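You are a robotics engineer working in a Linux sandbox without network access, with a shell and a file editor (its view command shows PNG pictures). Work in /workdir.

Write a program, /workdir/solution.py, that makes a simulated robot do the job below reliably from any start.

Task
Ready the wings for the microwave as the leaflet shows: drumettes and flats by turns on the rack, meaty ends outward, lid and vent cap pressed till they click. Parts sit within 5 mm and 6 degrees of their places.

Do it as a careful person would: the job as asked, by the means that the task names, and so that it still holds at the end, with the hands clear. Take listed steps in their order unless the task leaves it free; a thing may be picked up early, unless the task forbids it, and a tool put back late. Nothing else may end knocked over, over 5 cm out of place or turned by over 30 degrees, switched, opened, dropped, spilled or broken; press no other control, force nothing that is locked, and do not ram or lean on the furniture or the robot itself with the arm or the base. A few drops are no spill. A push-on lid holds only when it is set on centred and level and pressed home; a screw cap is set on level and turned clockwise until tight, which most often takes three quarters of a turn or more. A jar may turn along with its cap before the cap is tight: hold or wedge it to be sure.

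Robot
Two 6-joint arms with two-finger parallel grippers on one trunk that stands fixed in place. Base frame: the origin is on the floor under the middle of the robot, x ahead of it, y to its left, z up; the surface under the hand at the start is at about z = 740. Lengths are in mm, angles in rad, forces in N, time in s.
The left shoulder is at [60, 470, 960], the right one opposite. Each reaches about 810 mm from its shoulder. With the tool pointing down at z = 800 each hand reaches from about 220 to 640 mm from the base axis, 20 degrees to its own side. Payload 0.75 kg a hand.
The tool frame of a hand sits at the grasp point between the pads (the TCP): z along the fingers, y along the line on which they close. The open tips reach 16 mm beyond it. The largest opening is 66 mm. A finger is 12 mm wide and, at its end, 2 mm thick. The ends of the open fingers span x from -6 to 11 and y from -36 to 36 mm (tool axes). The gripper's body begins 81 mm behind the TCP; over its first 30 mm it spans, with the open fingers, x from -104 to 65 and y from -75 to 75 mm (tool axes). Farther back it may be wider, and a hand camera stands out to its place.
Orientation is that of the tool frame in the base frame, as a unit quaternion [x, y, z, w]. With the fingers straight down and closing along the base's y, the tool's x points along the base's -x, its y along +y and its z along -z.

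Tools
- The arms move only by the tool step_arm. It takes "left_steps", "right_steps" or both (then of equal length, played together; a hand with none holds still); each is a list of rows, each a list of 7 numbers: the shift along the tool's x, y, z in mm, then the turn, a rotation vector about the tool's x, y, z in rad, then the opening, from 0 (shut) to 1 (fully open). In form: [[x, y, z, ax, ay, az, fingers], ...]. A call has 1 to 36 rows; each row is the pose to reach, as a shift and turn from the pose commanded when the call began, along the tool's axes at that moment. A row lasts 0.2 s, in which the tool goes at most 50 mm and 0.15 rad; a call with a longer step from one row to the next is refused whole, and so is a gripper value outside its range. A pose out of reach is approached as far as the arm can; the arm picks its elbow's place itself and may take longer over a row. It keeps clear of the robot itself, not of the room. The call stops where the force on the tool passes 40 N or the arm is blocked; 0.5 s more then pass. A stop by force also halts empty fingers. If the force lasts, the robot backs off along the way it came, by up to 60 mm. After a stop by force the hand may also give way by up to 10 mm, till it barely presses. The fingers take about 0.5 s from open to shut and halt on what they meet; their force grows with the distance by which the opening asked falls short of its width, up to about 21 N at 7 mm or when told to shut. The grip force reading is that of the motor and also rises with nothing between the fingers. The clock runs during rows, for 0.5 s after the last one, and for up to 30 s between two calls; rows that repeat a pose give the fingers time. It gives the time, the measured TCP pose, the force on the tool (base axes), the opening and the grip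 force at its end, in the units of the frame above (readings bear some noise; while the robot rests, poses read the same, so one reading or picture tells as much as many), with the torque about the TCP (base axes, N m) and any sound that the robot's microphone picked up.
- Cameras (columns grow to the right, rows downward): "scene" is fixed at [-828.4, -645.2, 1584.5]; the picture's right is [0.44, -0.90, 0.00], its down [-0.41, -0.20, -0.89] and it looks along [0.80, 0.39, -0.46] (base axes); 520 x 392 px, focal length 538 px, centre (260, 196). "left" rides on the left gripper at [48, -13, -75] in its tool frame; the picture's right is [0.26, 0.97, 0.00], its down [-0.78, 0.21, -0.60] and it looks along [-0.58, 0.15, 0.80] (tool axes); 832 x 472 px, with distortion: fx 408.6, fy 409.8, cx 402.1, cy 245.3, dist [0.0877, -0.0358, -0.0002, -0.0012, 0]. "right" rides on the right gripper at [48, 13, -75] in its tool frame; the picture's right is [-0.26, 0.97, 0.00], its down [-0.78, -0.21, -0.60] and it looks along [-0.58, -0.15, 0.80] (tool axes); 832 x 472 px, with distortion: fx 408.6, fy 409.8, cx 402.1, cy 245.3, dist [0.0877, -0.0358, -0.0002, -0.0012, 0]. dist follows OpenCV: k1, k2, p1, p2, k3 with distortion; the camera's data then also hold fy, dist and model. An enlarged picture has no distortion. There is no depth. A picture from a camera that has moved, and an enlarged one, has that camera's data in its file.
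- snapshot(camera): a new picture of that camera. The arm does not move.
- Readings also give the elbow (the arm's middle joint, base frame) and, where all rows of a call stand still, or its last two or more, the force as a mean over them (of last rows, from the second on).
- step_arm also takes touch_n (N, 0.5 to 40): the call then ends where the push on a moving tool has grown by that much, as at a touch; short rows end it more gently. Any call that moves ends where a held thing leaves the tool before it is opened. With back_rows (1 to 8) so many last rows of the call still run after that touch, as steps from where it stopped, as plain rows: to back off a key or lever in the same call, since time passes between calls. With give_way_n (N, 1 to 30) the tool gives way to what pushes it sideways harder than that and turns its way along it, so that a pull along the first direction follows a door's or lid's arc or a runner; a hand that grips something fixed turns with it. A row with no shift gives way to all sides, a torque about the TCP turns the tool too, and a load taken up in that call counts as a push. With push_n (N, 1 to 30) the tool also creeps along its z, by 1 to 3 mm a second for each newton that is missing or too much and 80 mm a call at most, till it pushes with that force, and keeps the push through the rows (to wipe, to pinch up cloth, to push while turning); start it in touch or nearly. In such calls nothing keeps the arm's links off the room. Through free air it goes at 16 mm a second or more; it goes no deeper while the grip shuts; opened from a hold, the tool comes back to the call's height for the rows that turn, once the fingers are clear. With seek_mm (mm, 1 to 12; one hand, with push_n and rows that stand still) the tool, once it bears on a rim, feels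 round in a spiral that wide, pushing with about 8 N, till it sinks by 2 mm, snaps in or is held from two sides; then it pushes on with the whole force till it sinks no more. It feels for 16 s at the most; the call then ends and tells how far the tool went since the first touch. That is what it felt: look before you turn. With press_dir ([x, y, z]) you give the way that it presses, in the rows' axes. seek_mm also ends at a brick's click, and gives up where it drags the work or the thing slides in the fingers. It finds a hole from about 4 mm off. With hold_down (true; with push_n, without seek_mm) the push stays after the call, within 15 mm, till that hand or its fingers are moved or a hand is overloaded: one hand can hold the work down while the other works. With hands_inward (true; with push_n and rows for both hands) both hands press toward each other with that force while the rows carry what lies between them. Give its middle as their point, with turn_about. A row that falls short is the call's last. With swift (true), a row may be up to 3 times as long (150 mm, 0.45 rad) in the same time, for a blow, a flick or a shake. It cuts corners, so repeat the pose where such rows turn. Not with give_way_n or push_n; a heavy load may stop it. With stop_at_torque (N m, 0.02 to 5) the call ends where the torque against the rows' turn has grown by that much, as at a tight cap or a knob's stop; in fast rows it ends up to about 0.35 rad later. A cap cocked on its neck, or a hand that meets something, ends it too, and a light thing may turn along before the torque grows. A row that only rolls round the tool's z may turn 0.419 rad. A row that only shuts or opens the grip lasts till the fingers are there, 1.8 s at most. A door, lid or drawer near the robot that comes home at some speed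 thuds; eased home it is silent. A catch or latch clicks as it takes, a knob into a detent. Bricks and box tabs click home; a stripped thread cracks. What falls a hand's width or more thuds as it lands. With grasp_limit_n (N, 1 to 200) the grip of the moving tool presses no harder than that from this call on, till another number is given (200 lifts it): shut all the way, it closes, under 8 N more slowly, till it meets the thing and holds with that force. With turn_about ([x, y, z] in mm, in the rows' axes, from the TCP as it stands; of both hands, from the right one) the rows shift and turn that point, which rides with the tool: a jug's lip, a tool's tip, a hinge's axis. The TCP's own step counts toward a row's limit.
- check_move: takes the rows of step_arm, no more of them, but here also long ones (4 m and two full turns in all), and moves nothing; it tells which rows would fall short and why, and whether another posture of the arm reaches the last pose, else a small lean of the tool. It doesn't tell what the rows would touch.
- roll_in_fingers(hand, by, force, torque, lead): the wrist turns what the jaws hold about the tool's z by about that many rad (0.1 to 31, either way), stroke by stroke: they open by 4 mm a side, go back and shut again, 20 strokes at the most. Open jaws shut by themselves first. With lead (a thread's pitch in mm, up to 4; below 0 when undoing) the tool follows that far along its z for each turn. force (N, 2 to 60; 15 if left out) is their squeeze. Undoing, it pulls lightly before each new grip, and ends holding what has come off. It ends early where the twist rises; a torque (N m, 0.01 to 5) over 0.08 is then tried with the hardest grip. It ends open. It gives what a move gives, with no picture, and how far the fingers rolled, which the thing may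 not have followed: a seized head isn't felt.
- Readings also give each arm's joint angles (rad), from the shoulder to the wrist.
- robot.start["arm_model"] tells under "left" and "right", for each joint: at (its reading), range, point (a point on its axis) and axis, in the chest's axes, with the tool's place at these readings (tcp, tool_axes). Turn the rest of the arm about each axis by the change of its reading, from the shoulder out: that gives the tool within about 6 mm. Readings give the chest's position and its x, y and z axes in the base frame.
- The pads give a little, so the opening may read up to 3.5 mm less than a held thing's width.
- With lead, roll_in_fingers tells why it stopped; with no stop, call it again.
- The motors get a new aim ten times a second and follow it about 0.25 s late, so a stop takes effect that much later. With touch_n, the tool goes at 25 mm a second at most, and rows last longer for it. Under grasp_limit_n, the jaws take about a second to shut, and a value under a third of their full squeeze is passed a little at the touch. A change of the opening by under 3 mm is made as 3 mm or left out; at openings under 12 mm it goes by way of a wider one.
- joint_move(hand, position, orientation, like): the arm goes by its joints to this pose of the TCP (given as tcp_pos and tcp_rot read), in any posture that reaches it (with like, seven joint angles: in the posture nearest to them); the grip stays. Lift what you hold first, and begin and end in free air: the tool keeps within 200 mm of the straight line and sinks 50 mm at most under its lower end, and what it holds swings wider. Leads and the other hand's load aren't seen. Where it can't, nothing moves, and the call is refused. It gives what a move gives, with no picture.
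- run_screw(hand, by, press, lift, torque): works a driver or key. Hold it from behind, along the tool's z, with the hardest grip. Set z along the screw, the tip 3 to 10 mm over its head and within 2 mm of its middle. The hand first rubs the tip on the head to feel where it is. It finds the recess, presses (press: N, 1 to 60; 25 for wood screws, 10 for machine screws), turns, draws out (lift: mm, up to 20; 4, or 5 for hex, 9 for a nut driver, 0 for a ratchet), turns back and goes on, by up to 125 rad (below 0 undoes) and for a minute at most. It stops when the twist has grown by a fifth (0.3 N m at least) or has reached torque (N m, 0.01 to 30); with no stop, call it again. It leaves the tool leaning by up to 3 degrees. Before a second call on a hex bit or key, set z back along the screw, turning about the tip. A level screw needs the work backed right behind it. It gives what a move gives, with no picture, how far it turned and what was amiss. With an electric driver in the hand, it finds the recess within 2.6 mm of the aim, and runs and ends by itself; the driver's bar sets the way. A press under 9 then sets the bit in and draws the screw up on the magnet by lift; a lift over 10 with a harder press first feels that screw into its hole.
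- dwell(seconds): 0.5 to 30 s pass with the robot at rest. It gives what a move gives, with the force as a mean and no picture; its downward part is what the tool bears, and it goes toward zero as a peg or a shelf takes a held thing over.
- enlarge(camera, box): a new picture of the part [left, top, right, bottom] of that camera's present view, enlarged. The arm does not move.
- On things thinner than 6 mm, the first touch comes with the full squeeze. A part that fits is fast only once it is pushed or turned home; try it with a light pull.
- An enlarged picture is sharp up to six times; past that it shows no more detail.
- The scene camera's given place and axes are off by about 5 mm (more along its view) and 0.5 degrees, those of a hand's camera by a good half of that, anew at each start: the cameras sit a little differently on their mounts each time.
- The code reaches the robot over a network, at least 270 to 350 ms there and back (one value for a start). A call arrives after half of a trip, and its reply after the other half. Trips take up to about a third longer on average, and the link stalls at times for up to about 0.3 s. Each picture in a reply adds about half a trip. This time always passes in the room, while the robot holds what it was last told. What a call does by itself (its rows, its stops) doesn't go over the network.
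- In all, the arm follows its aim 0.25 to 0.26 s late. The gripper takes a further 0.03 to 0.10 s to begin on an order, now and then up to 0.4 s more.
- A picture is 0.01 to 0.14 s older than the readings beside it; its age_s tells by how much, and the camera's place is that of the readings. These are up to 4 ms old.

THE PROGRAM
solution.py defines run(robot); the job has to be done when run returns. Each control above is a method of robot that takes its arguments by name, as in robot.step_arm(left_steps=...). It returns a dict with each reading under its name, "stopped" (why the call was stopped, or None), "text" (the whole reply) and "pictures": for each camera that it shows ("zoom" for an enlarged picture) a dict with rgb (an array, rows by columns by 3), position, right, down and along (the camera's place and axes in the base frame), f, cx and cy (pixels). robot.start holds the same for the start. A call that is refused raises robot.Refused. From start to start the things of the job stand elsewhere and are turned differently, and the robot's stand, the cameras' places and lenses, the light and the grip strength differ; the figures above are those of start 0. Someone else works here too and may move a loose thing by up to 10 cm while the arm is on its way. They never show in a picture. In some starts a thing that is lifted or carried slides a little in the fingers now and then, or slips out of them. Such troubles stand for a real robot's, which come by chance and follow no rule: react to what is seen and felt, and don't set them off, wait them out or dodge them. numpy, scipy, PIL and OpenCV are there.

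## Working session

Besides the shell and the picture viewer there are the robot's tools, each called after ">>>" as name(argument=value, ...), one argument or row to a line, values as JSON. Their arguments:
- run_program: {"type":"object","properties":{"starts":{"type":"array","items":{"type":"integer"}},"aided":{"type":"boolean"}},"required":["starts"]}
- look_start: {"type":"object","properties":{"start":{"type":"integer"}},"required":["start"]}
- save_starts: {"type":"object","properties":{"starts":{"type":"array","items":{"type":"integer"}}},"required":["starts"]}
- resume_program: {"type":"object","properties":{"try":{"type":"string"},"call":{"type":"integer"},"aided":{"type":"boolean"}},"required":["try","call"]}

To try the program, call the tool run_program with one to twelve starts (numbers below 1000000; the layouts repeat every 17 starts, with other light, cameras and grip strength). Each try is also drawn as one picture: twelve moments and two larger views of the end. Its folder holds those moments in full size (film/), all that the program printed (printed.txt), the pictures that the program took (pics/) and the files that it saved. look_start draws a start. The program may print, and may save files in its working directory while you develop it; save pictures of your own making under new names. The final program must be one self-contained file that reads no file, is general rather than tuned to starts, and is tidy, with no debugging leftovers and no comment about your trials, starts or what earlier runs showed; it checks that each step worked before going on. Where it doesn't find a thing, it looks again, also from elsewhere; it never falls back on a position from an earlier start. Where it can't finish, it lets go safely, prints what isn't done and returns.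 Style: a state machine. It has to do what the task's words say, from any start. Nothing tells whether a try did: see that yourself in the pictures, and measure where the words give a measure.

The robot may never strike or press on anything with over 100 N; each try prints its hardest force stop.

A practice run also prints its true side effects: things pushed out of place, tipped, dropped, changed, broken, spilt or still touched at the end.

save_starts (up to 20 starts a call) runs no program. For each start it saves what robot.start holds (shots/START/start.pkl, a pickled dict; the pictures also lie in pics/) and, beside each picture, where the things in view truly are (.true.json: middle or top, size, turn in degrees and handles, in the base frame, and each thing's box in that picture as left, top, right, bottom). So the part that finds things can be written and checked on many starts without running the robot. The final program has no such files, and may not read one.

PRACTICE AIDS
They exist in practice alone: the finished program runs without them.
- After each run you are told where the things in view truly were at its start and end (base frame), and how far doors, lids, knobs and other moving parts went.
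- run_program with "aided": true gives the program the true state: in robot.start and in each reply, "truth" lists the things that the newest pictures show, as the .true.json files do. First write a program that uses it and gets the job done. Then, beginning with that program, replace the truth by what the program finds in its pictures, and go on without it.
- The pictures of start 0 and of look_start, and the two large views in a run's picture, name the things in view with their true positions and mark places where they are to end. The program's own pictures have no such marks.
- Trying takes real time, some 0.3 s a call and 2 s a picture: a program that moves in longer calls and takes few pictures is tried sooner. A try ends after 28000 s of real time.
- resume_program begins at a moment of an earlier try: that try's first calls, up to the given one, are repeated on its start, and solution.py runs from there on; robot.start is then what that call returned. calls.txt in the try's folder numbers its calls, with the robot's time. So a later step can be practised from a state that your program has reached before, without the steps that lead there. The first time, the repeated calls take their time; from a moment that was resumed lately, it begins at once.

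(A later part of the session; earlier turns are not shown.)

```bash
cd /workdir; ls src dev; wc -l src/*.py; cat src/g_arm.py
```

```text
dev:
base.py
bundle.py
c1.py
calls.py
chk.py
dv.py
e1.py
e10.py
e11.py
e12.py
e13.py
e14.py
e15.py
e16.py
e17.py
e18.py
e19.py
e2.py
e20.py
e21.py
e22.py
e3.py
e4.py
e5.py
e6.py
e7.py
e8.py
e9.py
ed.py
err16.pkl
err16b.pkl
err33.pkl
err33b.pkl
err50.pkl
err50b.pkl
f1.py
f2.py
fr.py
fr2.py
fr3.py
fr4.py
fr5.py
g1.py
g2.py
g3.py
g4.py
g5.py
g6.py
groups.pkl
k1.py
kin0.py
mesh.pkl
mesh2_drumette_16_17.pkl
mesh2_flat_16_17.pkl
meshpar.pkl
mk.sh
mont.py
o1.py
o2.py
o3.py
o4.py
o5.py
o6.py
o7.py
o8.py
o9.py
plot.py
s1.py
s2.py
show.py
slips.py
t1.py
t2.py
t3.py
t4.py
t5.py
t6.py
t7.py
u1.py
u2.py
u3.py
vis0.py
w1.py
w10.py
w11.py
w12.py
w13.py
w14.py
w14q.py
w2.py
w3.py
w4.py
w5.py
w6.py
w7.py
w8.py
w9.py
wrap.py
z1.py
z2.py
z3.py
z4.py
z5.py
z6.py
z7.py
zooms.pkl

src:
a_geometry.py
b_camera.py
c_shapes.py
d_parts.py
e_wings.py
f_calibration.py
g_arm.py
h_bench.py
i_hands.py
j_job.py
  168 src/a_geometry.py
   83 src/b_camera.py
   99 src/c_shapes.py
  170 src/d_parts.py
  150 src/e_wings.py
   89 src/f_calibration.py
  173 src/g_arm.py
  221 src/h_bench.py
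  376 src/i_hands.py
  307 src/j_job.py
 1836 total


# ---------------------------------------------------------------- moving an arm

CLEAR = TABLE + 160  # the height at which an empty hand travels


class Arm:
    """One arm with its camera. Poses given to it and by it are true ones, as far as its calibration knows."""
    STIFFNESS = np.array([43, 265, 227, 10.4, 37.1, 10.4]) * 1000  # N mm / rad

    def __init__(self, robot, side):
        self.robot, self.side, self.clicks = robot, side, 0
        self.linkage = Linkage(robot.start, side)
        self.take_in(robot.start)
        self.calibration = Calibration(self.linkage, inv(self.reading) @ camera_pose(robot.start["pictures"][side]))
        self.command, self.opening, self.trim = self.reading, FULL_OPENING, np.zeros((2, 6))

    def call(self, control, **arguments):
        try:
            reply = getattr(self.robot, control)(**arguments)
        except self.robot.Refused as refusal:
            raise Setback(f"{control} was refused: {refusal}") from None
        self.clicks += bool(re.search("heard.*(snap|click)", reply["text"]))
        return reply

    def take_in(self, reply):
        self.reply = reply
        rot = Rotation.from_quat(reply[self.side + "_tcp_rot"]).as_matrix()
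        self.reading = frame(rot, reply[self.side + "_tcp_pos"])
        self.joints = self.linkage.inverse(self.reading)
        self.width = min(FULL_OPENING, reply[self.side + "_gripper_width"])

    @property
    def tool(self):
        return self.calibration.tool(self.joints)

    def look(self):
        return self.calibration.view(self.call("snapshot", camera=self.side)["pictures"][self.side], self.width)

    def send(self, commands, **settings):
        """Run commanded poses as the rows of one call."""
        steps = inv(self.command) @ np.array(commands)
        rows = np.column_stack([steps[:, :3, 3], Rotation.from_matrix(steps[:, :3, :3]).as_rotvec(),
                                np.full(len(steps), self.opening / FULL_OPENING)])
        self.take_in(self.call("step_arm", **{self.side + "_steps": rows.round(6).tolist()}, **settings))
        if self.reply["stopped"] or "out of reach" in self.reply["text"]:
            self.command = self.reading
            raise Setback(f"the {self.side} arm stopped: {self.reply['stopped'] or 'out of reach'}")
        self.command = commands[-1]

    def band(self, joints):
        """The least and the most by which a command can lead each resting joint, for its friction and load."""
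        lengths = self.linkage.upper, self.linkage.fore, self.linkage.hand
        upper, fore, hand = np.sin(np.cumsum(joints[[1, 2, 4]])) * lengths / 1000
        low = [-5.5, 7.5 - 82 * (upper + fore), -6 - 33 * fore, -2.5, -2.5 - 35 * hand, -5]
        high = [5.5, -20 * (upper + fore), 5 - 28 * fore, 2.5, 2.5 - 35 * hand, 5]
        return np.sort(np.array([low, high]) / 1000 + self.trim, axis=0)

    def at_ease(self):
        """The joint commands that keep the arm where it is, pressing on nothing."""
        return self.joints + self.band(self.joints).mean(axis=0)

    def get_in_step(self):
        """In free air, give the arm an absolute command, so that later rows start from a known one."""
        command = self.linkage.forward(self.at_ease())
        self.take_in(self.call("joint_move", hand=self.side, position=command[:3, 3].tolist(),
                               orientation=Rotation.from_matrix(command[:3, :3]).as_quat().tolist(),
                               like=self.reply[self.side + "_joint angles"]))
        self.command = command

    def response(self, command, joints):
        """Where friction and gravity leave the joints under a command."""
        least, most = self.linkage.inverse(command) - self.band(joints)[::-1]
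        return np.clip(joints, least, most)

    def move(self, goal, speed=30.0):
        """Go to a pose, easing in and out, each joint led past its friction; speed is in mm a row."""
        if not alike(self.command, self.linkage.forward(self.at_ease()), 25, 0.08):
            self.ramp(self.at_ease())
        at, last = self.joints, self.calibration.joints(goal)
        probe = self.linkage.forward(self.linkage.way(at, last, np.linspace(0, 1, 13)))
        strides = gap(probe[:-1], probe[1:])
        rows = 12 * 1.5 * max(norm(strides[:, :3], axis=1).max() / speed, norm(strides[:, 3:], axis=1).max() / 0.11)
        t = np.linspace(0, 1, int(rows) + 3)[1:]
        self.trim[:] = 0
        lead, aims = self.linkage.inverse(self.command) - at, []
        for joints in self.linkage.way(at, last, t * t * (3 - 2 * t)):
            lead = np.clip(lead + 4 * (joints - at), *self.band(joints))
            aims.append(joints + lead)
            at = joints
        for some in np.array_split(aims, 1 + len(aims) // 36):
            self.send(self.linkage.forward(some))

    def shift(self, goal, point=(0, 0, 0), stride=4.0):
        """Bring a point of the tool to a place by rows without a turn, which the arm follows most finely."""
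        command, joints, commands = self.command.copy(), self.joints, []
        start = carry(self.tool, point)
        for place in np.linspace(start, goal, min(31, int(norm(goal - start) / stride) + 3))[1:]:
            for _ in range(12):
                miss = place - carry(self.calibration.tool(self.response(command, joints)), point)
                command[:3, 3] += miss * min(1, 3.5 / (norm(miss) + 1e-9))
            joints = self.response(command, joints)
            commands.append(command.copy())
        self.send(commands + [command] * 5)
        upper_edge = self.linkage.inverse(command) > self.at_ease()
        self.trim = np.clip(self.trim + 0.7 * (joints - self.joints) * [~upper_edge, upper_edge], -0.007, 0.007)

    def settle(self, goal, point=(0, 0, 0), stride=4.0):
        """Shift till the point is where it should be. Gives False, and pushes no further, if something holds it off."""
        for count in range(5):
            miss = norm((carry(self.tool, point) - goal) * [1, 1, 0.6])
            if miss < 0.8:
                break
            if count and miss > 4.5:
                return False
            self.shift(goal, point, stride)
        return True

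    def ramp(self, aim):
        """Change the joints' commands evenly."""
        self.send(self.linkage.forward(np.linspace(self.linkage.inverse(self.command), aim, 6)[[1, 2, 3, 4, 5, 5]]))

    def press(self, forces):
        """Push straight down, harder and harder, till a click is heard; then ease off."""
        levers = (self.linkage.forward(self.joints + 1e-3 * np.eye(6))[:, 2, 3] - self.reading[2, 3]) / 1e-3
        rest, clicks, play = self.at_ease(), self.clicks, np.ptp(self.band(self.joints), axis=0) / 2
        for force in forces:
            give = -force * levers / self.STIFFNESS
            self.ramp(rest + give + np.clip(give, -play, play))
            if self.clicks > clicks:
                break
        self.ramp(self.at_ease())

    def grip(self, opening, force=200):
        """Open or shut the fingers, and wait till they have come to rest."""
        self.opening = opening
        for _ in range(4):
            before = self.width
            self.send([self.command] * 3, grasp_limit_n=force)
            if min(abs(self.width - opening) / 6, abs(self.width - before)) < 0.5:
                return

    def bearing(self, point):
        return np.arctan2(*(np.asarray(point)[:2] - self.linkage.shoulder[:2])[::-1])

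    def strain(self, poses):
        return self.linkage.strain(self.calibration.joints(poses))

    def aloft(self, pose, height):
        """The pose raised to a height if it is lower, and drawn in toward the shoulder till it is in reach."""
        pose = raised(pose, max(0, height - pose[2, 3]))
        while self.calibration.joints(pose)[2] < self.linkage.LOW[2]:
            pose = level(*-4 * heading_vector(self.bearing(pose[:3, 3]))) @ pose
        return pose

    def travel(self, goal, height=CLEAR, speed=42.0):
        """Rise to a height if need be, cross over, and come down to the goal."""
        if self.tool[2, 3] < height - 5:
            self.move(self.aloft(self.tool, height))
        if self.opening and self.tool[2, 3] > CLEAR - 20:
            self.get_in_step()
        self.move(self.aloft(goal, height), speed)
        if goal[2, 3] < height:
            self.move(goal, speed / 2)

    def vantages(self, target, distance, heading, tilt, roll=0.0):
        """Tool poses from which the camera has the target above the fingertips, and the strain of each."""
        rot = hand_rotation(self.bearing(target) + heading, tilt, roll)
        sight = carry(self.calibration.mount, np.multiply.outer(distance, [0, -0.2, 0.98]))
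        poses = frame(rot, target - np.einsum("...ij,...j->...i", rot, sight))
        x, z = poses[:, 0, 3], poses[:, 2, 3]
        return poses, np.where((z > CLEAR - 10) & (x > 200) & (x < 660), self.strain(poses), np.inf)
```

```bash
cd /workdir; cat src/i_hands.py
```

```text
# ---------------------------------------------------------------- handling things

Plan = namedtuple("Plan", "cost arm tool")
# pose: of the part in the tool's frame; refuge: where it is set down if it cannot go on, as a rule where it was
# taken; taken_at: the tool's pose in the part's frame when it was taken.
Hold = namedtuple("Hold", "arm part pose refuge taken_at")


def grips(part):
    """Tool poses, in the part's frame, in which the fingers can take it."""
    tilts = np.linspace(0, part.lean, 10)
    if part in MESHES:
        heading, outward, roll = options((0, np.pi), np.arange(-20, 31, 5) * DEG, np.arange(-8, 9, 4) * DEG)
        tilt = outward * np.cos(heading)
    else:
        heading, tilt, roll = options(np.arange(12) * np.pi / 6 if part is DISH else [0], tilts, [0])
    heights = part.tips + 9 * np.cos(tilt) + 6 * abs(np.sin(tilt)) + 12 * abs(np.sin(roll))
    pads = np.outer(heights, [0, 0, 1]) + [part.handle, 0, 0]
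    return frame(hand_rotation(heading, tilt, roll), pads) @ level(*-PAD)


def cramped_grips(kind):
    """More ways to take a wing, for where the usual ones have no room, and how unusual each is."""
    along, across, yaw, heading, tilt, roll = options((-6, 0, 7, 14), (-4, 0, 4), (-0.3, 0, 0.3), (0, np.pi),
                                                      np.arange(-30, 31, 10) * DEG, (-0.2, -0.1, 0, 0.1, 0.2))
    heights = kind.tips - 1 + 6 * abs(np.sin(tilt)) + 24 * abs(np.sin(roll))
    tips = np.column_stack([kind.handle + along, across, heights])
    oddness = abs(along - 2) / 12 + abs(across) / 10 + 2 * abs(yaw) + 2 * tilt ** 2 + 3 * abs(roll)
    return frame(hand_rotation(heading + yaw, tilt, roll), tips) @ level(*-TIPS), oddness


def rolling_grips(lie):
    """Tool poses, in a rolled wing's frame, that take it and that set it down: a pair for either way of the hand."""
    leans = np.sign(lie.roll) * np.array([25 * DEG, -np.clip(abs(lie.roll) - 25 * DEG, 20 * DEG, 45 * DEG)])
    rot = turn(0, leans) @ hand_rotation(np.array([[0], [np.pi]]))
    return frame(rot, [lie.handle, 0, 15.5]) @ level(*[0, 0, 4] - TIPS)


class Hands(Bench):
    """Picks parts up and sets them down."""
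    LIFT = 25  # how far a part is moved straight up or down beyond its entry
    CRAMPED_PLAY = 14  # how much wider than a wing the fingers open where there is little room

    def __init__(self, robot):
        super().__init__(robot)
        self.chance = np.random.default_rng(0)

    def crowding(self, tools, part, spared=()):
        """How deep the hand, opened for a part, would reach into the things on the table."""
        points = carry(tools, np.vstack([*finger_bodies(part.width + 20), PALM]))
        depth = np.zeros(tools.shape[:-2])
        for other, pose in self.places.items():
            if other not in spared:
                inside = np.minimum(other.radius + 10 - norm(points[..., :2] - pose[:2, 3], axis=-1),
                                    pose[2, 3] + other.height + 6 - points[..., 2])
                depth = np.maximum(depth, inside.max(axis=-1))
        return depth

    def obstruction(self, tools, opening, wing, others):
        """How deep the fingers, opened around a wing, would reach into the lid, the dish's wall or other wings."""
        points = carry(tools, fingertips(opening))
        radius, z = norm(points[..., :2] - self.places[DISH][:2, 3], axis=-1), points[..., 2]
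        inside = apart(wing.pose, self.places[DISH]) < DISH.radius
        depths = [np.minimum(LID.radius + 3 - radius, LID.seat + 12 - z),
                  np.minimum(12 - radius, LID.seat + LID.height + 3 - z),
                  np.minimum(radius - 115 if inside else 126 - radius, TABLE + DISH.height + 2 - z)]
        return np.max(depths + [depth_in(other, points) for other in others], axis=(0, -1)).clip(0)

    def stances(self, arm, part, place, tools):
        """For tool poses in the frame of a part at a place: how each is best turned about it, and the cost."""
        spins = np.zeros((1, len(tools)))
        if part not in (DISH, *MESHES):
            spins = np.arange(-16, 16)[:, None] * np.pi / 16 + heading_of(arm.tool) - heading_of(place @ tools)
        poses = place @ frame(turn(2, spins), np.zeros(3)) @ tools
        change = np.minimum(0.3, norm(poses[..., :3, :3] - arm.tool[:3, :3], axis=(-1, -2)))
        cost = np.maximum(arm.strain(poses), arm.strain(raised(poses, part.entry + self.LIFT)))
        spared = [part] + (self.platter if apart(place, self.places[DISH]) < DISH.radius or part is DISH else [])
        cost += 0.3 * self.crowding(poses, part, spared) + 0.4 * change
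        return poses[cost.argmin(axis=0), np.arange(len(tools))], cost.min(axis=0)

    def plan(self, part, source, target, arms=None):
        """The easiest way to take a part from one place to another, with the tool's pose at the first."""
        tools, plans = grips(part), []
        for arm in arms or self.arms:
            (poses, here), (_, there) = (self.stances(arm, part, place, tools) for place in (source, target))
            cost = here + there + 1.5 * np.arccos(-tools[:, 2, 2].clip(-1, 1)) ** 2 + 3 * abs(tools[:, 2, 1])
            plans.append(Plan(cost.min(), arm, poses[cost.argmin()]))
        return min(plans, key=lambda plan: plan.cost)

    def approach(self, arm, part, source, target, locate):
        """Hover over a part till locate, given a view, finds it where the hand aims; gives it and the tool's pose."""
        aimed = None
        for _ in range(5):
            cost, _, tool = self.plan(part, source, target, [arm])
            if not np.isfinite(cost):
                raise Setback(f"the {part.name} or its place is out of reach")
            if aimed is not None and alike(aimed, tool, 12, 0.2):
                return source, tool
            self.use(arm).travel(arm.aloft(raised(tool, 55) @ level(15, 0, 0), 0))
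            aimed, source = tool, locate(arm.look())
            if source is None:
                break
        raise Setback(f"the {part.name} is no longer where it was")

    def approach_wing(self, arm, wing, target):
        """Hover over a wing; gives it as it is seen from there, the tool's pose, and whether it can be taken so."""
        others = []

        def locate(view):
            nonlocal wing, others
            seen = self.wings_in(view, wing.pose[:3, 3], 50, [wing.pose])
            seen.sort(key=lambda other: apart(other.pose, wing.pose))
            if not seen or seen[0].kind is not wing.kind or apart(seen[0].pose, wing.pose) > 45:
                return None
            wing, *others = seen
            return wing.pose

        tool = self.approach(arm, wing.kind, wing.pose, target, locate)[1]
        return wing, tool, wing.lie is wing.kind and self.obstruction(tool, wing.kind.width + 20, wing, others) < 4

    def reach(self, arm, tool, opening):
        arm.grip(opening)
        arm.move(raised(tool, self.LIFT), 15)
        if not arm.settle(tool[:3, 3]):
            self.withdraw(arm, opening)
            raise Setback("something is in the way of the fingers")

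    def withdraw(self, arm, opening):
        """Open the fingers and rise. Fingers that jam as they open would lift what they press on, so they rise shut."""
        for _ in range(3):
            arm.grip(min(FULL_OPENING, opening))
            if arm.width > arm.opening - 5:
                break
            arm.grip(0, WING["squeeze"])
            arm.shift(arm.tool[:3, 3] + [0, 0, 5])
        arm.shift(arm.tool[:3, 3] + [0, 0, 35], stride=6)
        arm.grip(FULL_OPENING)
        self.stays.clear()

    def pick(self, arm, part, source, tool, refuge=None, play=20):
        self.reach(arm, tool, min(FULL_OPENING, part.width + play))
        arm.grip(0, part.squeeze)
        if abs(arm.width + 1.5 - part.width) > 6:
            self.withdraw(arm, part.width + play)
            raise Setback(f"the fingers missed the {part.name}")
        pose = inv(arm.tool) @ source
        pose[1, 3] -= carry(pose, [part.handle, 0, part.tips + 9])[1]
        self.hold = Hold(arm, part, pose, source if refuge is None else refuge, inv(pose))
        self.look_in_hand(standing=True)
        arm.shift(arm.tool[:3, 3] + [0, 0, self.LIFT])
        self.places.pop(part, None)
        self.astray.discard(part)

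    def look_in_hand(self, standing=False):
        """Check how the held part sits in the fingers; gives the view, with the part masked."""
        arm, part, pose, _, taken_at = self.hold
        if arm.width < part.width / 2:
            raise Setback(f"the {part.name} has slipped out")
        view = arm.look()
        firm = [3, 3, 0.2, 0.004, 0.004, 0.1] if standing else [0.3, 0.3, 0.3, 0.005, 0.005, 0.01]
        fast, slid = (fit_part(view, part, view.tool @ pose, spread, view.hidden)
                      for spread in (firm, [6, 6, 6, 0.15, 0.15, 0.15]))
        fit = slid if slid.share > fast.share + (0.22 if part in MESHES else 0.15) else fast
        if fit.share > 0.4 and (standing or fit is slid):
            self.hold = self.hold._replace(pose=inv(view.tool) @ fit.pose)
        slip = taken_at @ self.hold.pose
        if norm(slip[:3, 3]) > 12 or tilt_of(slip) > 20 * DEG:
            raise Setback(f"the {part.name} has slid too far in the fingers")
        if part in MESHES:
            view.hide(carry(view.tool @ self.hold.pose, MESHES[part].reshape(-1, 3)), 8)
        elif part is not RACK:
            view.hide(part.hull(view.tool @ self.hold.pose), 6)
        return view

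    def stance(self, target):
        """The tool's pose that has the held part at a place."""
        arm, part, pose = self.hold[:3]
        (tool,), (cost,) = self.stances(arm, part, target, inv(pose)[None])
        if not np.isfinite(cost):
            raise Setback(f"the place for the {part.name} is out of reach")
        return tool

    def bring(self, goal):
        """Take the held part to a tool pose, no higher than it takes to clear what stands near the way."""
        arm, part, pose = self.hold[:3]
        if alike(arm.tool, goal, 35, 0.3) and apart(arm.tool, goal) < 15:
            return arm.move(goal, 10)
        way = arm.linkage.forward(arm.linkage.way(arm.joints, arm.calibration.joints(goal), np.linspace(0, 1, 20)))
        tops = [place[2, 3] + other.height for other, place in self.places.items()
                if apart(way, place).min() < other.radius + part.radius + 45]
        foot = max(tops + [WING["seat"] + DRUMETTE.height]) + 16
        arm.travel(goal, foot + goal[2, 3] - (goal @ pose)[2, 3], 30)

    def put(self, target, locate):
        """Set the held part down on its place, which locate finds anew in each view. The fingers keep their hold."""
        arm, part = self.hold.arm, self.hold.part
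        height, low = part.entry + self.LIFT, part.entry + 4
        for _ in range(12):
            aimed = self.stance(target)
            self.bring(arm.aloft(raised(aimed, height), 0))
            seen = locate(self.look_in_hand())
            if seen is not None:
                target = seen
            elif height > low:
                height = min(height + 45, 130)
                continue
            goal = self.stance(target)
            if height > low or not alike(arm.tool, raised(goal, low), 7, 2 * DEG):
                height = low if alike(aimed, goal, 12, 0.2) else part.entry + self.LIFT
            elif self.lower(target, low):
                return
        raise Setback(f"the {part.name} does not find its place")

    def lower(self, target, height):
        """Let the held part down from straight above; if it lands on something higher, lift it again."""
        arm, foot = self.hold.arm, self.hold.pose[:3, 3]
        arm.settle(target[:3, 3] + [0, 0, height], foot)
        goal = target[:3, 3] + [0, 0, 0.7]
        if self.hold.part in MESHES:
            tips = carry(arm.tool, fingertips(arm.width))[:, 2].min() - carry(arm.tool, foot)[2]
            target = raised(target, max(0, RAILS + 2 - goal[2] - tips))
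            goal = target[:3, 3] + [0, 0, 0.7]
            arm.settle(goal, foot, 2)
        else:
            arm.shift(goal, foot, 2)
        self.look_in_hand()
        pose = arm.tool @ self.hold.pose
        if pose[2, 3] < target[2, 3] + 4 and tilt_of(pose) < 6 * DEG:
            return True
        arm.shift(target[:3, 3] + [0, 0, height], foot)
        return False

    def release(self):
        (arm, part, pose), self.hold = self.hold[:3], None
        if part not in MESHES:
            self.places[part] = arm.tool @ pose
        self.withdraw(arm, part.width + 13)

    def put_back(self):
        """Carry the held part, if it is still in the fingers, to its refuge."""
        arm, part, pose, refuge, taken_at = self.hold
        self.park(self.other(arm))
        arm.grip(0, part.squeeze)
        if arm.width > part.width / 2:
            goal = refuge @ taken_at
            foot = goal @ pose
            goal = raised(goal, max(-3, refuge[2, 3] - foot[2, 3] + 0.6 * part.radius * np.sin(tilt_of(foot))))
            self.bring(arm.aloft(raised(goal, self.LIFT), 0))
            arm.shift(goal[:3, 3])

    def let_go(self):
        """Put back what is held, or note where it fell, and open the hands."""
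        if self.hold:
            part = self.hold.part
            for _ in range(3):
                with suppress(Setback):
                    self.put_back()
                    break
            self.release()
            if part not in MESHES:
                self.astray.add(part)
                self.places[part] = level(*self.places[part][:2, 3], TABLE)
        for arm in self.arms:
            if arm.opening < FULL_OPENING:
                self.withdraw(arm, arm.width + 13)

    def rolling_cost(self, arm, lie, places):
        """For each place and either way of the hand, how hard it is to roll a wing back there."""
        tools = places[..., None, None, :, :] @ rolling_grips(lie)
        return (arm.strain(tools) + 0.3 * self.crowding(tools, lie)).max(axis=-1)

    def berths(self, arm, wing):
        """Places on the bare table where an arm can roll a wing over, and what it costs at each."""
        middle = np.array([430, 0.7 * arm.linkage.shoulder[1], TABLE])
        grid = plan_grid(middle, 360, 5.0)
        room = self.clearance(list(self.views(arm, middle, 450)), grid, wing.kind.hull(wing.pose))[::6, ::6]
        places = frame(turn(2, np.arange(12) * np.pi / 6), grid[::6, ::6][room > 65, None] + [0, 0, TABLE])
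        cost = np.max([self.rolling_cost(arm, lie, places).min(axis=-1) for lie in LIES[wing.kind][3:5]], axis=0)
        cost += np.maximum(0, 140 - room[room > 65, None]) / 20 + apart(places, wing.pose) / 500
        return places[cost < 8], cost[cost < 8]

    def cramped_plan(self, arm, wing, others):
        """The grip on a wing that keeps best clear of what is around it. Chance varies it from try to try."""
        tools, oddness = cramped_grips(wing.kind)
        tools, opening = wing.pose @ tools, wing.kind.width + self.CRAMPED_PLAY
        cost = np.maximum(arm.strain(tools), arm.strain(raised(tools, 40))) + (arm is self.right)
        cost += self.obstruction(tools, opening, wing, others) + oddness + self.chance.random(len(tools)) / 2
        cost += depth_in(wing, carry(tools, fingertips(opening))).max(axis=-1).clip(-2) / 2
        return Plan(cost.min(), arm, tools[cost.argmin()])

    def roll_back(self, arm, wing):
        """Take a rolled wing with the hand leaning one way, and set it down with the hand leaning the other."""
        first, last = wing.pose @ rolling_grips(wing.lie)[np.argmin(self.rolling_cost(arm, wing.lie, wing.pose))]
        arm.travel(raised(first, 60))
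        arm.grip(wing.kind.width + 15)
        arm.move(first @ level(0, 0, -30), 15)
        arm.settle(first[:3, 3])
        arm.grip(0, wing.kind.squeeze)
        arm.shift(first[:3, 3] + [0, 0, 20])
        arm.move(raised(last, 20))
        arm.shift(last[:3, 3] + [0, 0, 5])
        arm.grip(arm.width + 11)
        arm.shift(carry(arm.tool, [0, 0, -35]))
        arm.grip(FULL_OPENING)

    def set_upright(self, wing):
        """Carry a wing to the bare table and roll it onto its flat underside; gives its pose."""
        arm = min((self.cramped_plan(arm, wing, []) for arm in self.arms), key=lambda plan: plan.cost).arm
        places, cost = self.berths(arm, wing)
        wing, others = self.wings_near(arm, wing.kind, wing.pose)
        effort, _, tool = self.cramped_plan(arm, wing, others)
        tools = places @ inv(wing.pose) @ tool
        cost += effort + np.maximum(arm.strain(tools), arm.strain(raised(tools, 40)))
        if not np.isfinite(cost).any():
            raise Setback(f"the {wing.kind.name} cannot be taken aside")
        place = places[cost.argmin()]
        arm.travel(arm.aloft(raised(tool, 60), 0))
        if glaze_at(arm.look(), wing.kind, wing.pose) < 0.3:
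            raise Setback(f"the {wing.kind.name} is no longer where it was")
        self.pick(arm, wing.lie or wing.kind, wing.pose, tool, place, self.CRAMPED_PLAY)
        self.let_go()
        for _ in range(5):
            wing = self.wings_near(arm, wing.kind, place)[0]
            if wing.lie in (wing.kind, None) or self.rolling_cost(arm, wing.lie, wing.pose).min() > 8:
                break
            self.roll_back(arm, wing)
            place = wing.pose
        return wing.pose

    def push_down(self, arm, part, forces):
        """Press on the middle of a part with the shut fingertips."""
        top = raised(self.places[part], part.height)
        tips = frame(hand_rotation(0.0, np.linspace(0, 15 * DEG, 4)), np.zeros(3)) @ level(*-TIPS)
        tools, cost = self.stances(arm, part, top, tips)
        if not np.isfinite(cost.min()):
            raise Setback(f"the {part.name} is out of reach")
        tool = tools[np.argmin(cost + np.arange(4) / 4)]
        self.use(arm).travel(raised(tool, 60))
        if not self.sight_platter(arm, arm.look()) or apart(self.places[part], top) > 10:
            raise Setback(f"the {part.name} is no longer where it was")
        self.reach(arm, level(*(self.places[part] - top)[:2, 3], 5) @ tool, 0)
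        arm.shift(arm.tool[:3, 3] - [0, 0, 5])
        arm.press(forces)
        self.withdraw(arm, 0)

    def witness(self):
        """Let the idle arm see where the dish stands, as the held rack hides it from the other."""
        watcher = self.other(self.hold.arm)
        for view in self.views(watcher, self.places[DISH][:3, 3], 400, tilt=0.2):
            view.hidden |= view.patches(["black"], 1)
            if self.sight_platter(watcher, view):
                return True
        return False

    def drag_ends(self, step):
        """The dish's poses, with x along the way, before and after it is drawn by a level step."""
        source = level(*self.places[DISH][:3, 3], np.arctan2(step[1], step[0]))
        return source, source @ level(norm(step) + 14, 0, 0)

    def drag(self, arm, step):
        """Draw the dish along the table with the shut fingers inside its wall."""
        source, target = self.drag_ends(step)

        def locate(view):
            if self.sight_platter(arm, view, 30, (DISH, RACK)) and apart(self.places[DISH], source) < 30:
                return self.drag_ends(step)[0]
            return None

        source, tool = self.approach(arm, DISH, source, target, locate)
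        self.reach(arm, tool, 0)
        arm.shift(tool[:3, 3] + (norm(step) + 14) * source[:3, 0], stride=8)
        self.places.update({part: level(*step, 0) @ self.places[part] for part in self.platter})
        arm.shift(arm.tool[:3, 3] - 10 * source[:3, 0])
        self.withdraw(arm, 0)
```

```bash
cd /workdir; cat src/j_job.py
```

```text
# ---------------------------------------------------------------- the job

class Job:
    """The state machine. Each state looks before it acts, so it can be run again after a setback."""
    SETBACKS = 7  # a state is given up after so many in a row
    CORRECTIONS = 20  # the most wings that are put right
    TURNS = 120  # the job is given up when states have run so often
    BASES = {RACK: DISH, POT: RACK, LID: POT, COVER: DISH, CAP: COVER}
    # What shows the platter's place past a part.
    GUIDES = {RACK: [DISH], POT: [RACK, DISH], LID: [RACK, DISH], COVER: [LID], CAP: [COVER, LID]}
    FORCES = {LID: (10, 15, 20, 26), CAP: (13, 17, 21, 26)}

    def __init__(self, robot):
        self.hands = Hands(robot)
        self.states = [
            ("looking round", self.survey),
            ("dish in reach", self.place_dish),
            ("rack in the dish", lambda: self.seat(RACK)),
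            ("sauce pot in the hub", lambda: self.seat(POT)),
            ("lid clicked on", lambda: self.seat(LID)),
            ("dish in reach", self.place_dish),
            ("drumettes on the rack", lambda: self.lay(DRUMETTE)),
            ("flats on the rack", lambda: self.lay(FLAT)),
            ("cover on the dish", lambda: self.seat(COVER)),
            ("vent cap clicked on", lambda: self.seat(CAP))]
        self.latched = set()
        self.stores = []  # places where loose wings lie
        self.parity = self.corrections = 0

    def run(self):
        state = setbacks = 0
        for _ in range(self.TURNS):
            if state == len(self.states) or setbacks == self.SETBACKS:
                break
            name, step = self.states[state]
            try:
                self.hands.let_go()
                state, setbacks = state + step(), 0
            except Setback as setback:
                print(f"{name}: {setback}")
                setbacks += 1
        self.stand_clear()
        left_over = dict.fromkeys(name for name, _ in self.states[state:])
        print("Not done: " + ", ".join(left_over) if left_over else "The wings are ready for the microwave.")

    def stand_clear(self):
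        for _ in range(3):
            try:
                self.hands.let_go()
                for arm in self.hands.arms:
                    self.hands.park(arm)
                return
            except Setback as setback:
                print(f"standing clear: {setback}")

    # Each state gives True when it is done, and False when it has made headway and is to run again.

    def survey(self):
        hands = self.hands
        hands.calibrate(hands.left, RACK)
        hands.calibrate(hands.right, DISH)
        hands.align()
        for arm in (hands.right, hands.left):
            for view, middle in hands.sweep(arm):
                for part in self.BASES.keys() - hands.places.keys():
                    hands.sight(arm, view, part, middle, 330)
                if hands.places.keys() >= self.BASES.keys():
                    return True
        return True

    def place_dish(self):
        """Draw the dish to where both arms reach it."""
        hands = self.hands
        for _ in range(3):
            arm = hands.nearest_arm(hands.places[DISH])
            hands.find(DISH, arm)
            way = self.way_for_dish(arm)
            if not way:
                break
            hands.drag(*way)
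        hands.align()
        return True

    def awkwardness(self, points):
        """How far the arms would have to stretch to fill a dish that stands at each of these points."""
        wrists = np.array([circle(radius, 0, 16)[:, :2] for radius in (0, 75, 150)])  # as a hand leans over a bay
        ways = [points - arm.linkage.shoulder[:2] for arm in self.hands.arms]
        left, right = norm(ways, axis=-1)
        bays = norm(np.array(ways)[..., None, None, :] + wrists, axis=-1).min(axis=-2)
        farthest, shared = bays.min(axis=0).max(axis=-1), np.sort(bays.max(axis=0))[..., 4]
        beyond = np.maximum(0, [left - 560, right - 575, left - 680, right - 625, farthest - 560, shared - 600])
        return np.tensordot([0.5, 1, 2, 4, 5, 5], beyond, 1) / 20

    def way_for_dish(self, arm):
        """An arm and a step over free table that bring the dish to a clearly better place, if there are such."""
        hands = self.hands
        start = hands.places[DISH][:2, 3]
        if self.awkwardness(start) < 0.8:
            return None
        grid = plan_grid(start, 450, 5.0)
        views = list(hands.views(arm, [330, start[1] / 2, TABLE], 450))
        room = hands.clearance(views, grid, DISH.hull(hands.places[DISH]))
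        steps = grid[room > 140][:, :2] - start
        cells = ((np.linspace(0, 1, 30)[:, None, None] * steps + 450) / 5).round().astype(int)
        steps = steps[room[cells[..., 0], cells[..., 1]].min(axis=0) > min(132, room[90, 90] - 3)]
        gains = self.awkwardness(start) - self.awkwardness(start + steps) - norm(steps, axis=1) / 400
        for best in np.argsort(-gains)[:(gains > 0.9).sum():5]:
            plan = hands.plan(DISH, *hands.drag_ends(steps[best]))
            if plan.cost < 4:
                return plan.arm, steps[best]
        return None

    def seat_of(self, part):
        return level(*self.hands.places[self.BASES[part]][:2, 3], part.seat)

    def seat(self, part):
        """Put a round part on the platter, press it home if it latches, and check it."""
        hands = self.hands
        if part not in hands.platter:
            self.fetch(part)
        sits = self.sits(part)
        if sits and part in self.FORCES and part not in self.latched:
            arm, clicks = hands.right, hands.right.clicks
            hands.push_down(arm, part, self.FORCES[part])
            if arm.clicks > clicks:
                self.latched.add(part)
                return False
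        elif sits:
            return True
        hands.platter.remove(part)
        hands.astray.add(part)
        self.latched.discard(part)
        raise Setback(f"the {part.name} does not sit right")

    def sits(self, part):
        """Whether a part is seen level and centred on the platter."""
        hands, arm = self.hands, self.hands.right
        for view in hands.views(arm, self.seat_of(part)[:3, 3] + [0, 0, part.height / 2], 300, 4):
            if hands.sight_platter(arm, view, guides=self.GUIDES[part]):
                pose = hands.sight(arm, view, part, self.seat_of(part)[:3, 3], 15)
                if pose is not None and apart(pose, self.seat_of(part)) < 4.5:
                    return True
        return False

    def fetch(self, part):
        hands = self.hands
        hands.find(part)
        cost, arm, _ = hands.plan(part, hands.places[part], self.seat_of(part))
        if cost > 4 and LID not in hands.platter:
            self.place_dish()
            arm = hands.plan(part, hands.places[part], self.seat_of(part)).arm

        def locate_seat(view):
            seen = hands.witness() if part is RACK else hands.sight_platter(arm, view, guides=self.GUIDES[part])
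            return self.seat_of(part) if seen else None

        source, tool = hands.approach(arm, part, hands.places[part], self.seat_of(part),
                                      lambda view: hands.sight(arm, view, part, hands.places[part][:3, 3], 110))
        hands.pick(arm, part, source, tool)
        clicks = arm.clicks
        hands.put(self.seat_of(part), locate_seat)
        if part in self.FORCES and arm.clicks == clicks:
            arm.press(self.FORCES[part][:3])
        if arm.clicks > clicks:
            self.latched.add(part)
        hands.release()
        hands.places[part] = level(*hands.places[part][:2, 3], part.seat, yaw_of(hands.places[part]))
        hands.platter.append(part)

    def inspect(self, kind):
        """The rack's bays and the wings on the platter. Each bay must be seen, and what is amiss from three sides."""
        hands = self.hands
        near = norm(hands.places[DISH][:2, 3] - hands.left.linkage.shoulder[:2]) < 620
        arm, sightings, result = hands.left if near else hands.right, [], None
        empty, lid_on = np.zeros(len(BAYS), bool), False
        for count, view in enumerate(hands.views(arm, hands.places[DISH][:3, 3] + [0, 0, 20], 320, 6, -0.35), 1):
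            if not hands.sight_platter(arm, view, guides=[RACK]):
                continue
            rack = hands.places[RACK]
            hands.sight(arm, view, DISH, rack[:3, 3], 15)
            lid_on |= hands.sight(arm, view, LID, rack[:3, 3], 15) is not None
            bays = [rack @ bay for bay in BAYS]
            sightings += [wing._replace(pose=inv(rack) @ wing.pose)
                          for wing in hands.wings_in(view, rack[:3, 3], 110, bays)]
            wings = [wing._replace(pose=rack @ wing.pose) for wing in consensus(sightings)]
            empty |= [seen_empty(view, bay) for bay in bays]
            if all(empty | [any(apart(bay, wing.pose) < 40 for wing in wings) for bay in bays]):
                result = bays, wings
                if count >= 3 or lid_on and all(any(self.lies_in(w, bay, kind) for bay in bays) for w in wings):
                    break
        if result is None:
            hands.find(DISH)
            raise Setback("the wings on the rack are not clearly seen")
        if not lid_on:
            self.seat(LID)
        return result

    def lies_in(self, wing, bay, kind):
        """Whether a wing may stay as it lies. The limits are tightest for the kind that is being laid."""
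        slack = 1.0 if wing.kind is kind and self.corrections < 4 else 1.3
        return (wing.lie is wing.kind and apart(wing.pose, bay) < 3.3 * slack
                and abs(wrap(yaw_of(wing.pose) - yaw_of(bay))) < 4 * DEG * slack)

    def lay(self, kind):
        """Lay one wing, or put one right."""
        hands = self.hands
        if LID not in hands.platter:
            self.seat(LID)
        bays, wings = self.inspect(kind)
        votes = Counter((int(np.argmin(apart(np.array(bays), wing.pose))) + (wing.kind is FLAT)) % 2 for wing in wings)
        if votes[1 - self.parity] > votes[self.parity] + 1:
            self.parity = 1 - self.parity
        own = {each: bays[(self.parity + (each is FLAT)) % 2::2] for each in GLAZES}

        def free(some, mover=None):
            others = [wing.pose for wing in wings if wing is not mover]
            return sorted((bay for bay in some if all(apart(bay, pose) > 36 for pose in others)),
                          key=self.remoteness, reverse=True)

        misplaced = [wing for wing in wings if not any(self.lies_in(wing, bay, kind) for bay in own[wing.kind])]
        if misplaced:
            wing = max(misplaced, key=lambda wing: bool(free(own[wing.kind], wing)))
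            goals = free(own[wing.kind], wing)
            if not goals or wing.lie is not wing.kind or not any(alike(wing.pose, bay, 12, 0.25) for bay in bays):
                return self.lay_aside(wing)
            if not any(self.lies_in(wing, bay, kind) for bay in bays):
                self.count_correction()
            goals.sort(key=lambda bay: (apart(bay, wing.pose) > 25, hands.plan(wing.kind, wing.pose, bay).cost > 4))
            return self.move_wing(wing, goals[0])
        for wanted in (DRUMETTE, kind):
            if free(own[wanted]):
                return self.fill(free(own[wanted])[0], wanted, wings, free(bays))
        return True

    def remoteness(self, pose):
        """The wings come from the left, so the bays are filled from the right."""
        return norm(pose[:3, 3] - self.hands.left.linkage.shoulder)

    def fill(self, goal, kind, wings, free_bays):
        """Bring a wing to a bay, or to a nearer one from which the other arm can take it on."""
        hands = self.hands
        moves = [(hands.plan(kind, wing.pose, goal).cost + 1.5, wing, goal) for wing in wings
                 if wing.kind is kind and self.remoteness(wing.pose) < self.remoteness(goal) - 10]
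        onward = [0 if bay is goal else hands.plan(kind, bay, goal).cost + 2.5
                  + 10 * (self.remoteness(bay) > self.remoteness(goal) - 20) for bay in free_bays]
        for wing in self.loose_wings(kind):
            for bay, more in zip(free_bays, onward):
                moves.append((hands.plan(kind, wing.pose, bay).cost + more + 2 * (wing.lie is not kind), wing, bay))
        cost, wing, bay = min(moves, key=lambda move: move[0])
        if not np.isfinite(cost):
            raise Setback(f"no {kind.name} can be brought to the rack")
        return self.move_wing(wing, bay)

    def loose_wings(self, kind):
        """Wings of a kind that lie in reach off the platter: where such were last seen, or else anywhere."""
        hands = self.hands

        def loose(view, middle):
            return [wing for wing in hands.wings_in(view, middle, 260)
                    if apart(wing.pose, hands.places[DISH]) > DISH.radius
                    and np.isfinite(hands.plan(wing.kind, wing.pose, wing.pose).cost)]

        leads = (wing.pose for arm in hands.arms for view, middle in hands.sweep(arm)
                 for wing in loose(view, middle) if wing.kind is kind)
        for place in itertools.chain(self.stores, leads):
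            for view in hands.views(hands.nearest_arm(place), place[:3, 3], 330, 2):
                wings = loose(view, place[:3, 3])
                if any(wing.kind is kind for wing in wings):
                    self.stores = [level(*np.mean([wing.pose[:3, 3] for wing in wings], axis=0))]
                    return [wing for wing in wings if wing.kind is kind]
        raise Setback(f"no {kind.name} is to be seen")

    def count_correction(self):
        self.corrections += 1
        if self.corrections > self.CORRECTIONS:
            raise Setback("the wings do not stay in their places")

    def lay_aside(self, wing):
        """Set a wing upright on the table, from where it is the next to be laid."""
        self.count_correction()
        self.stores = [self.hands.set_upright(wing)]
        return False

    def move_wing(self, wing, goal):
        hands = self.hands
        arm, bay = hands.plan(wing.kind, wing.pose, goal).arm, inv(hands.places[RACK]) @ goal

        def locate_bay(view):
            before = hands.places[DISH]
            seen = hands.sight_platter(arm, view, guides=(DISH, RACK, LID))
            if seen and apart(hands.places[DISH], before) > 8:
                seen = hands.sight(arm, view, RACK, hands.places[DISH][:3, 3], 15) is not None
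            return hands.places[RACK] @ bay if seen else None

        wing, tool, ready = hands.approach_wing(arm, wing, goal)
        if not ready:
            return self.lay_aside(wing)
        hands.pick(arm, wing.kind, wing.pose, tool)
        hands.put(goal, locate_bay)
        hands.release()
        return False


def run(robot):
    Job(robot).run()
```

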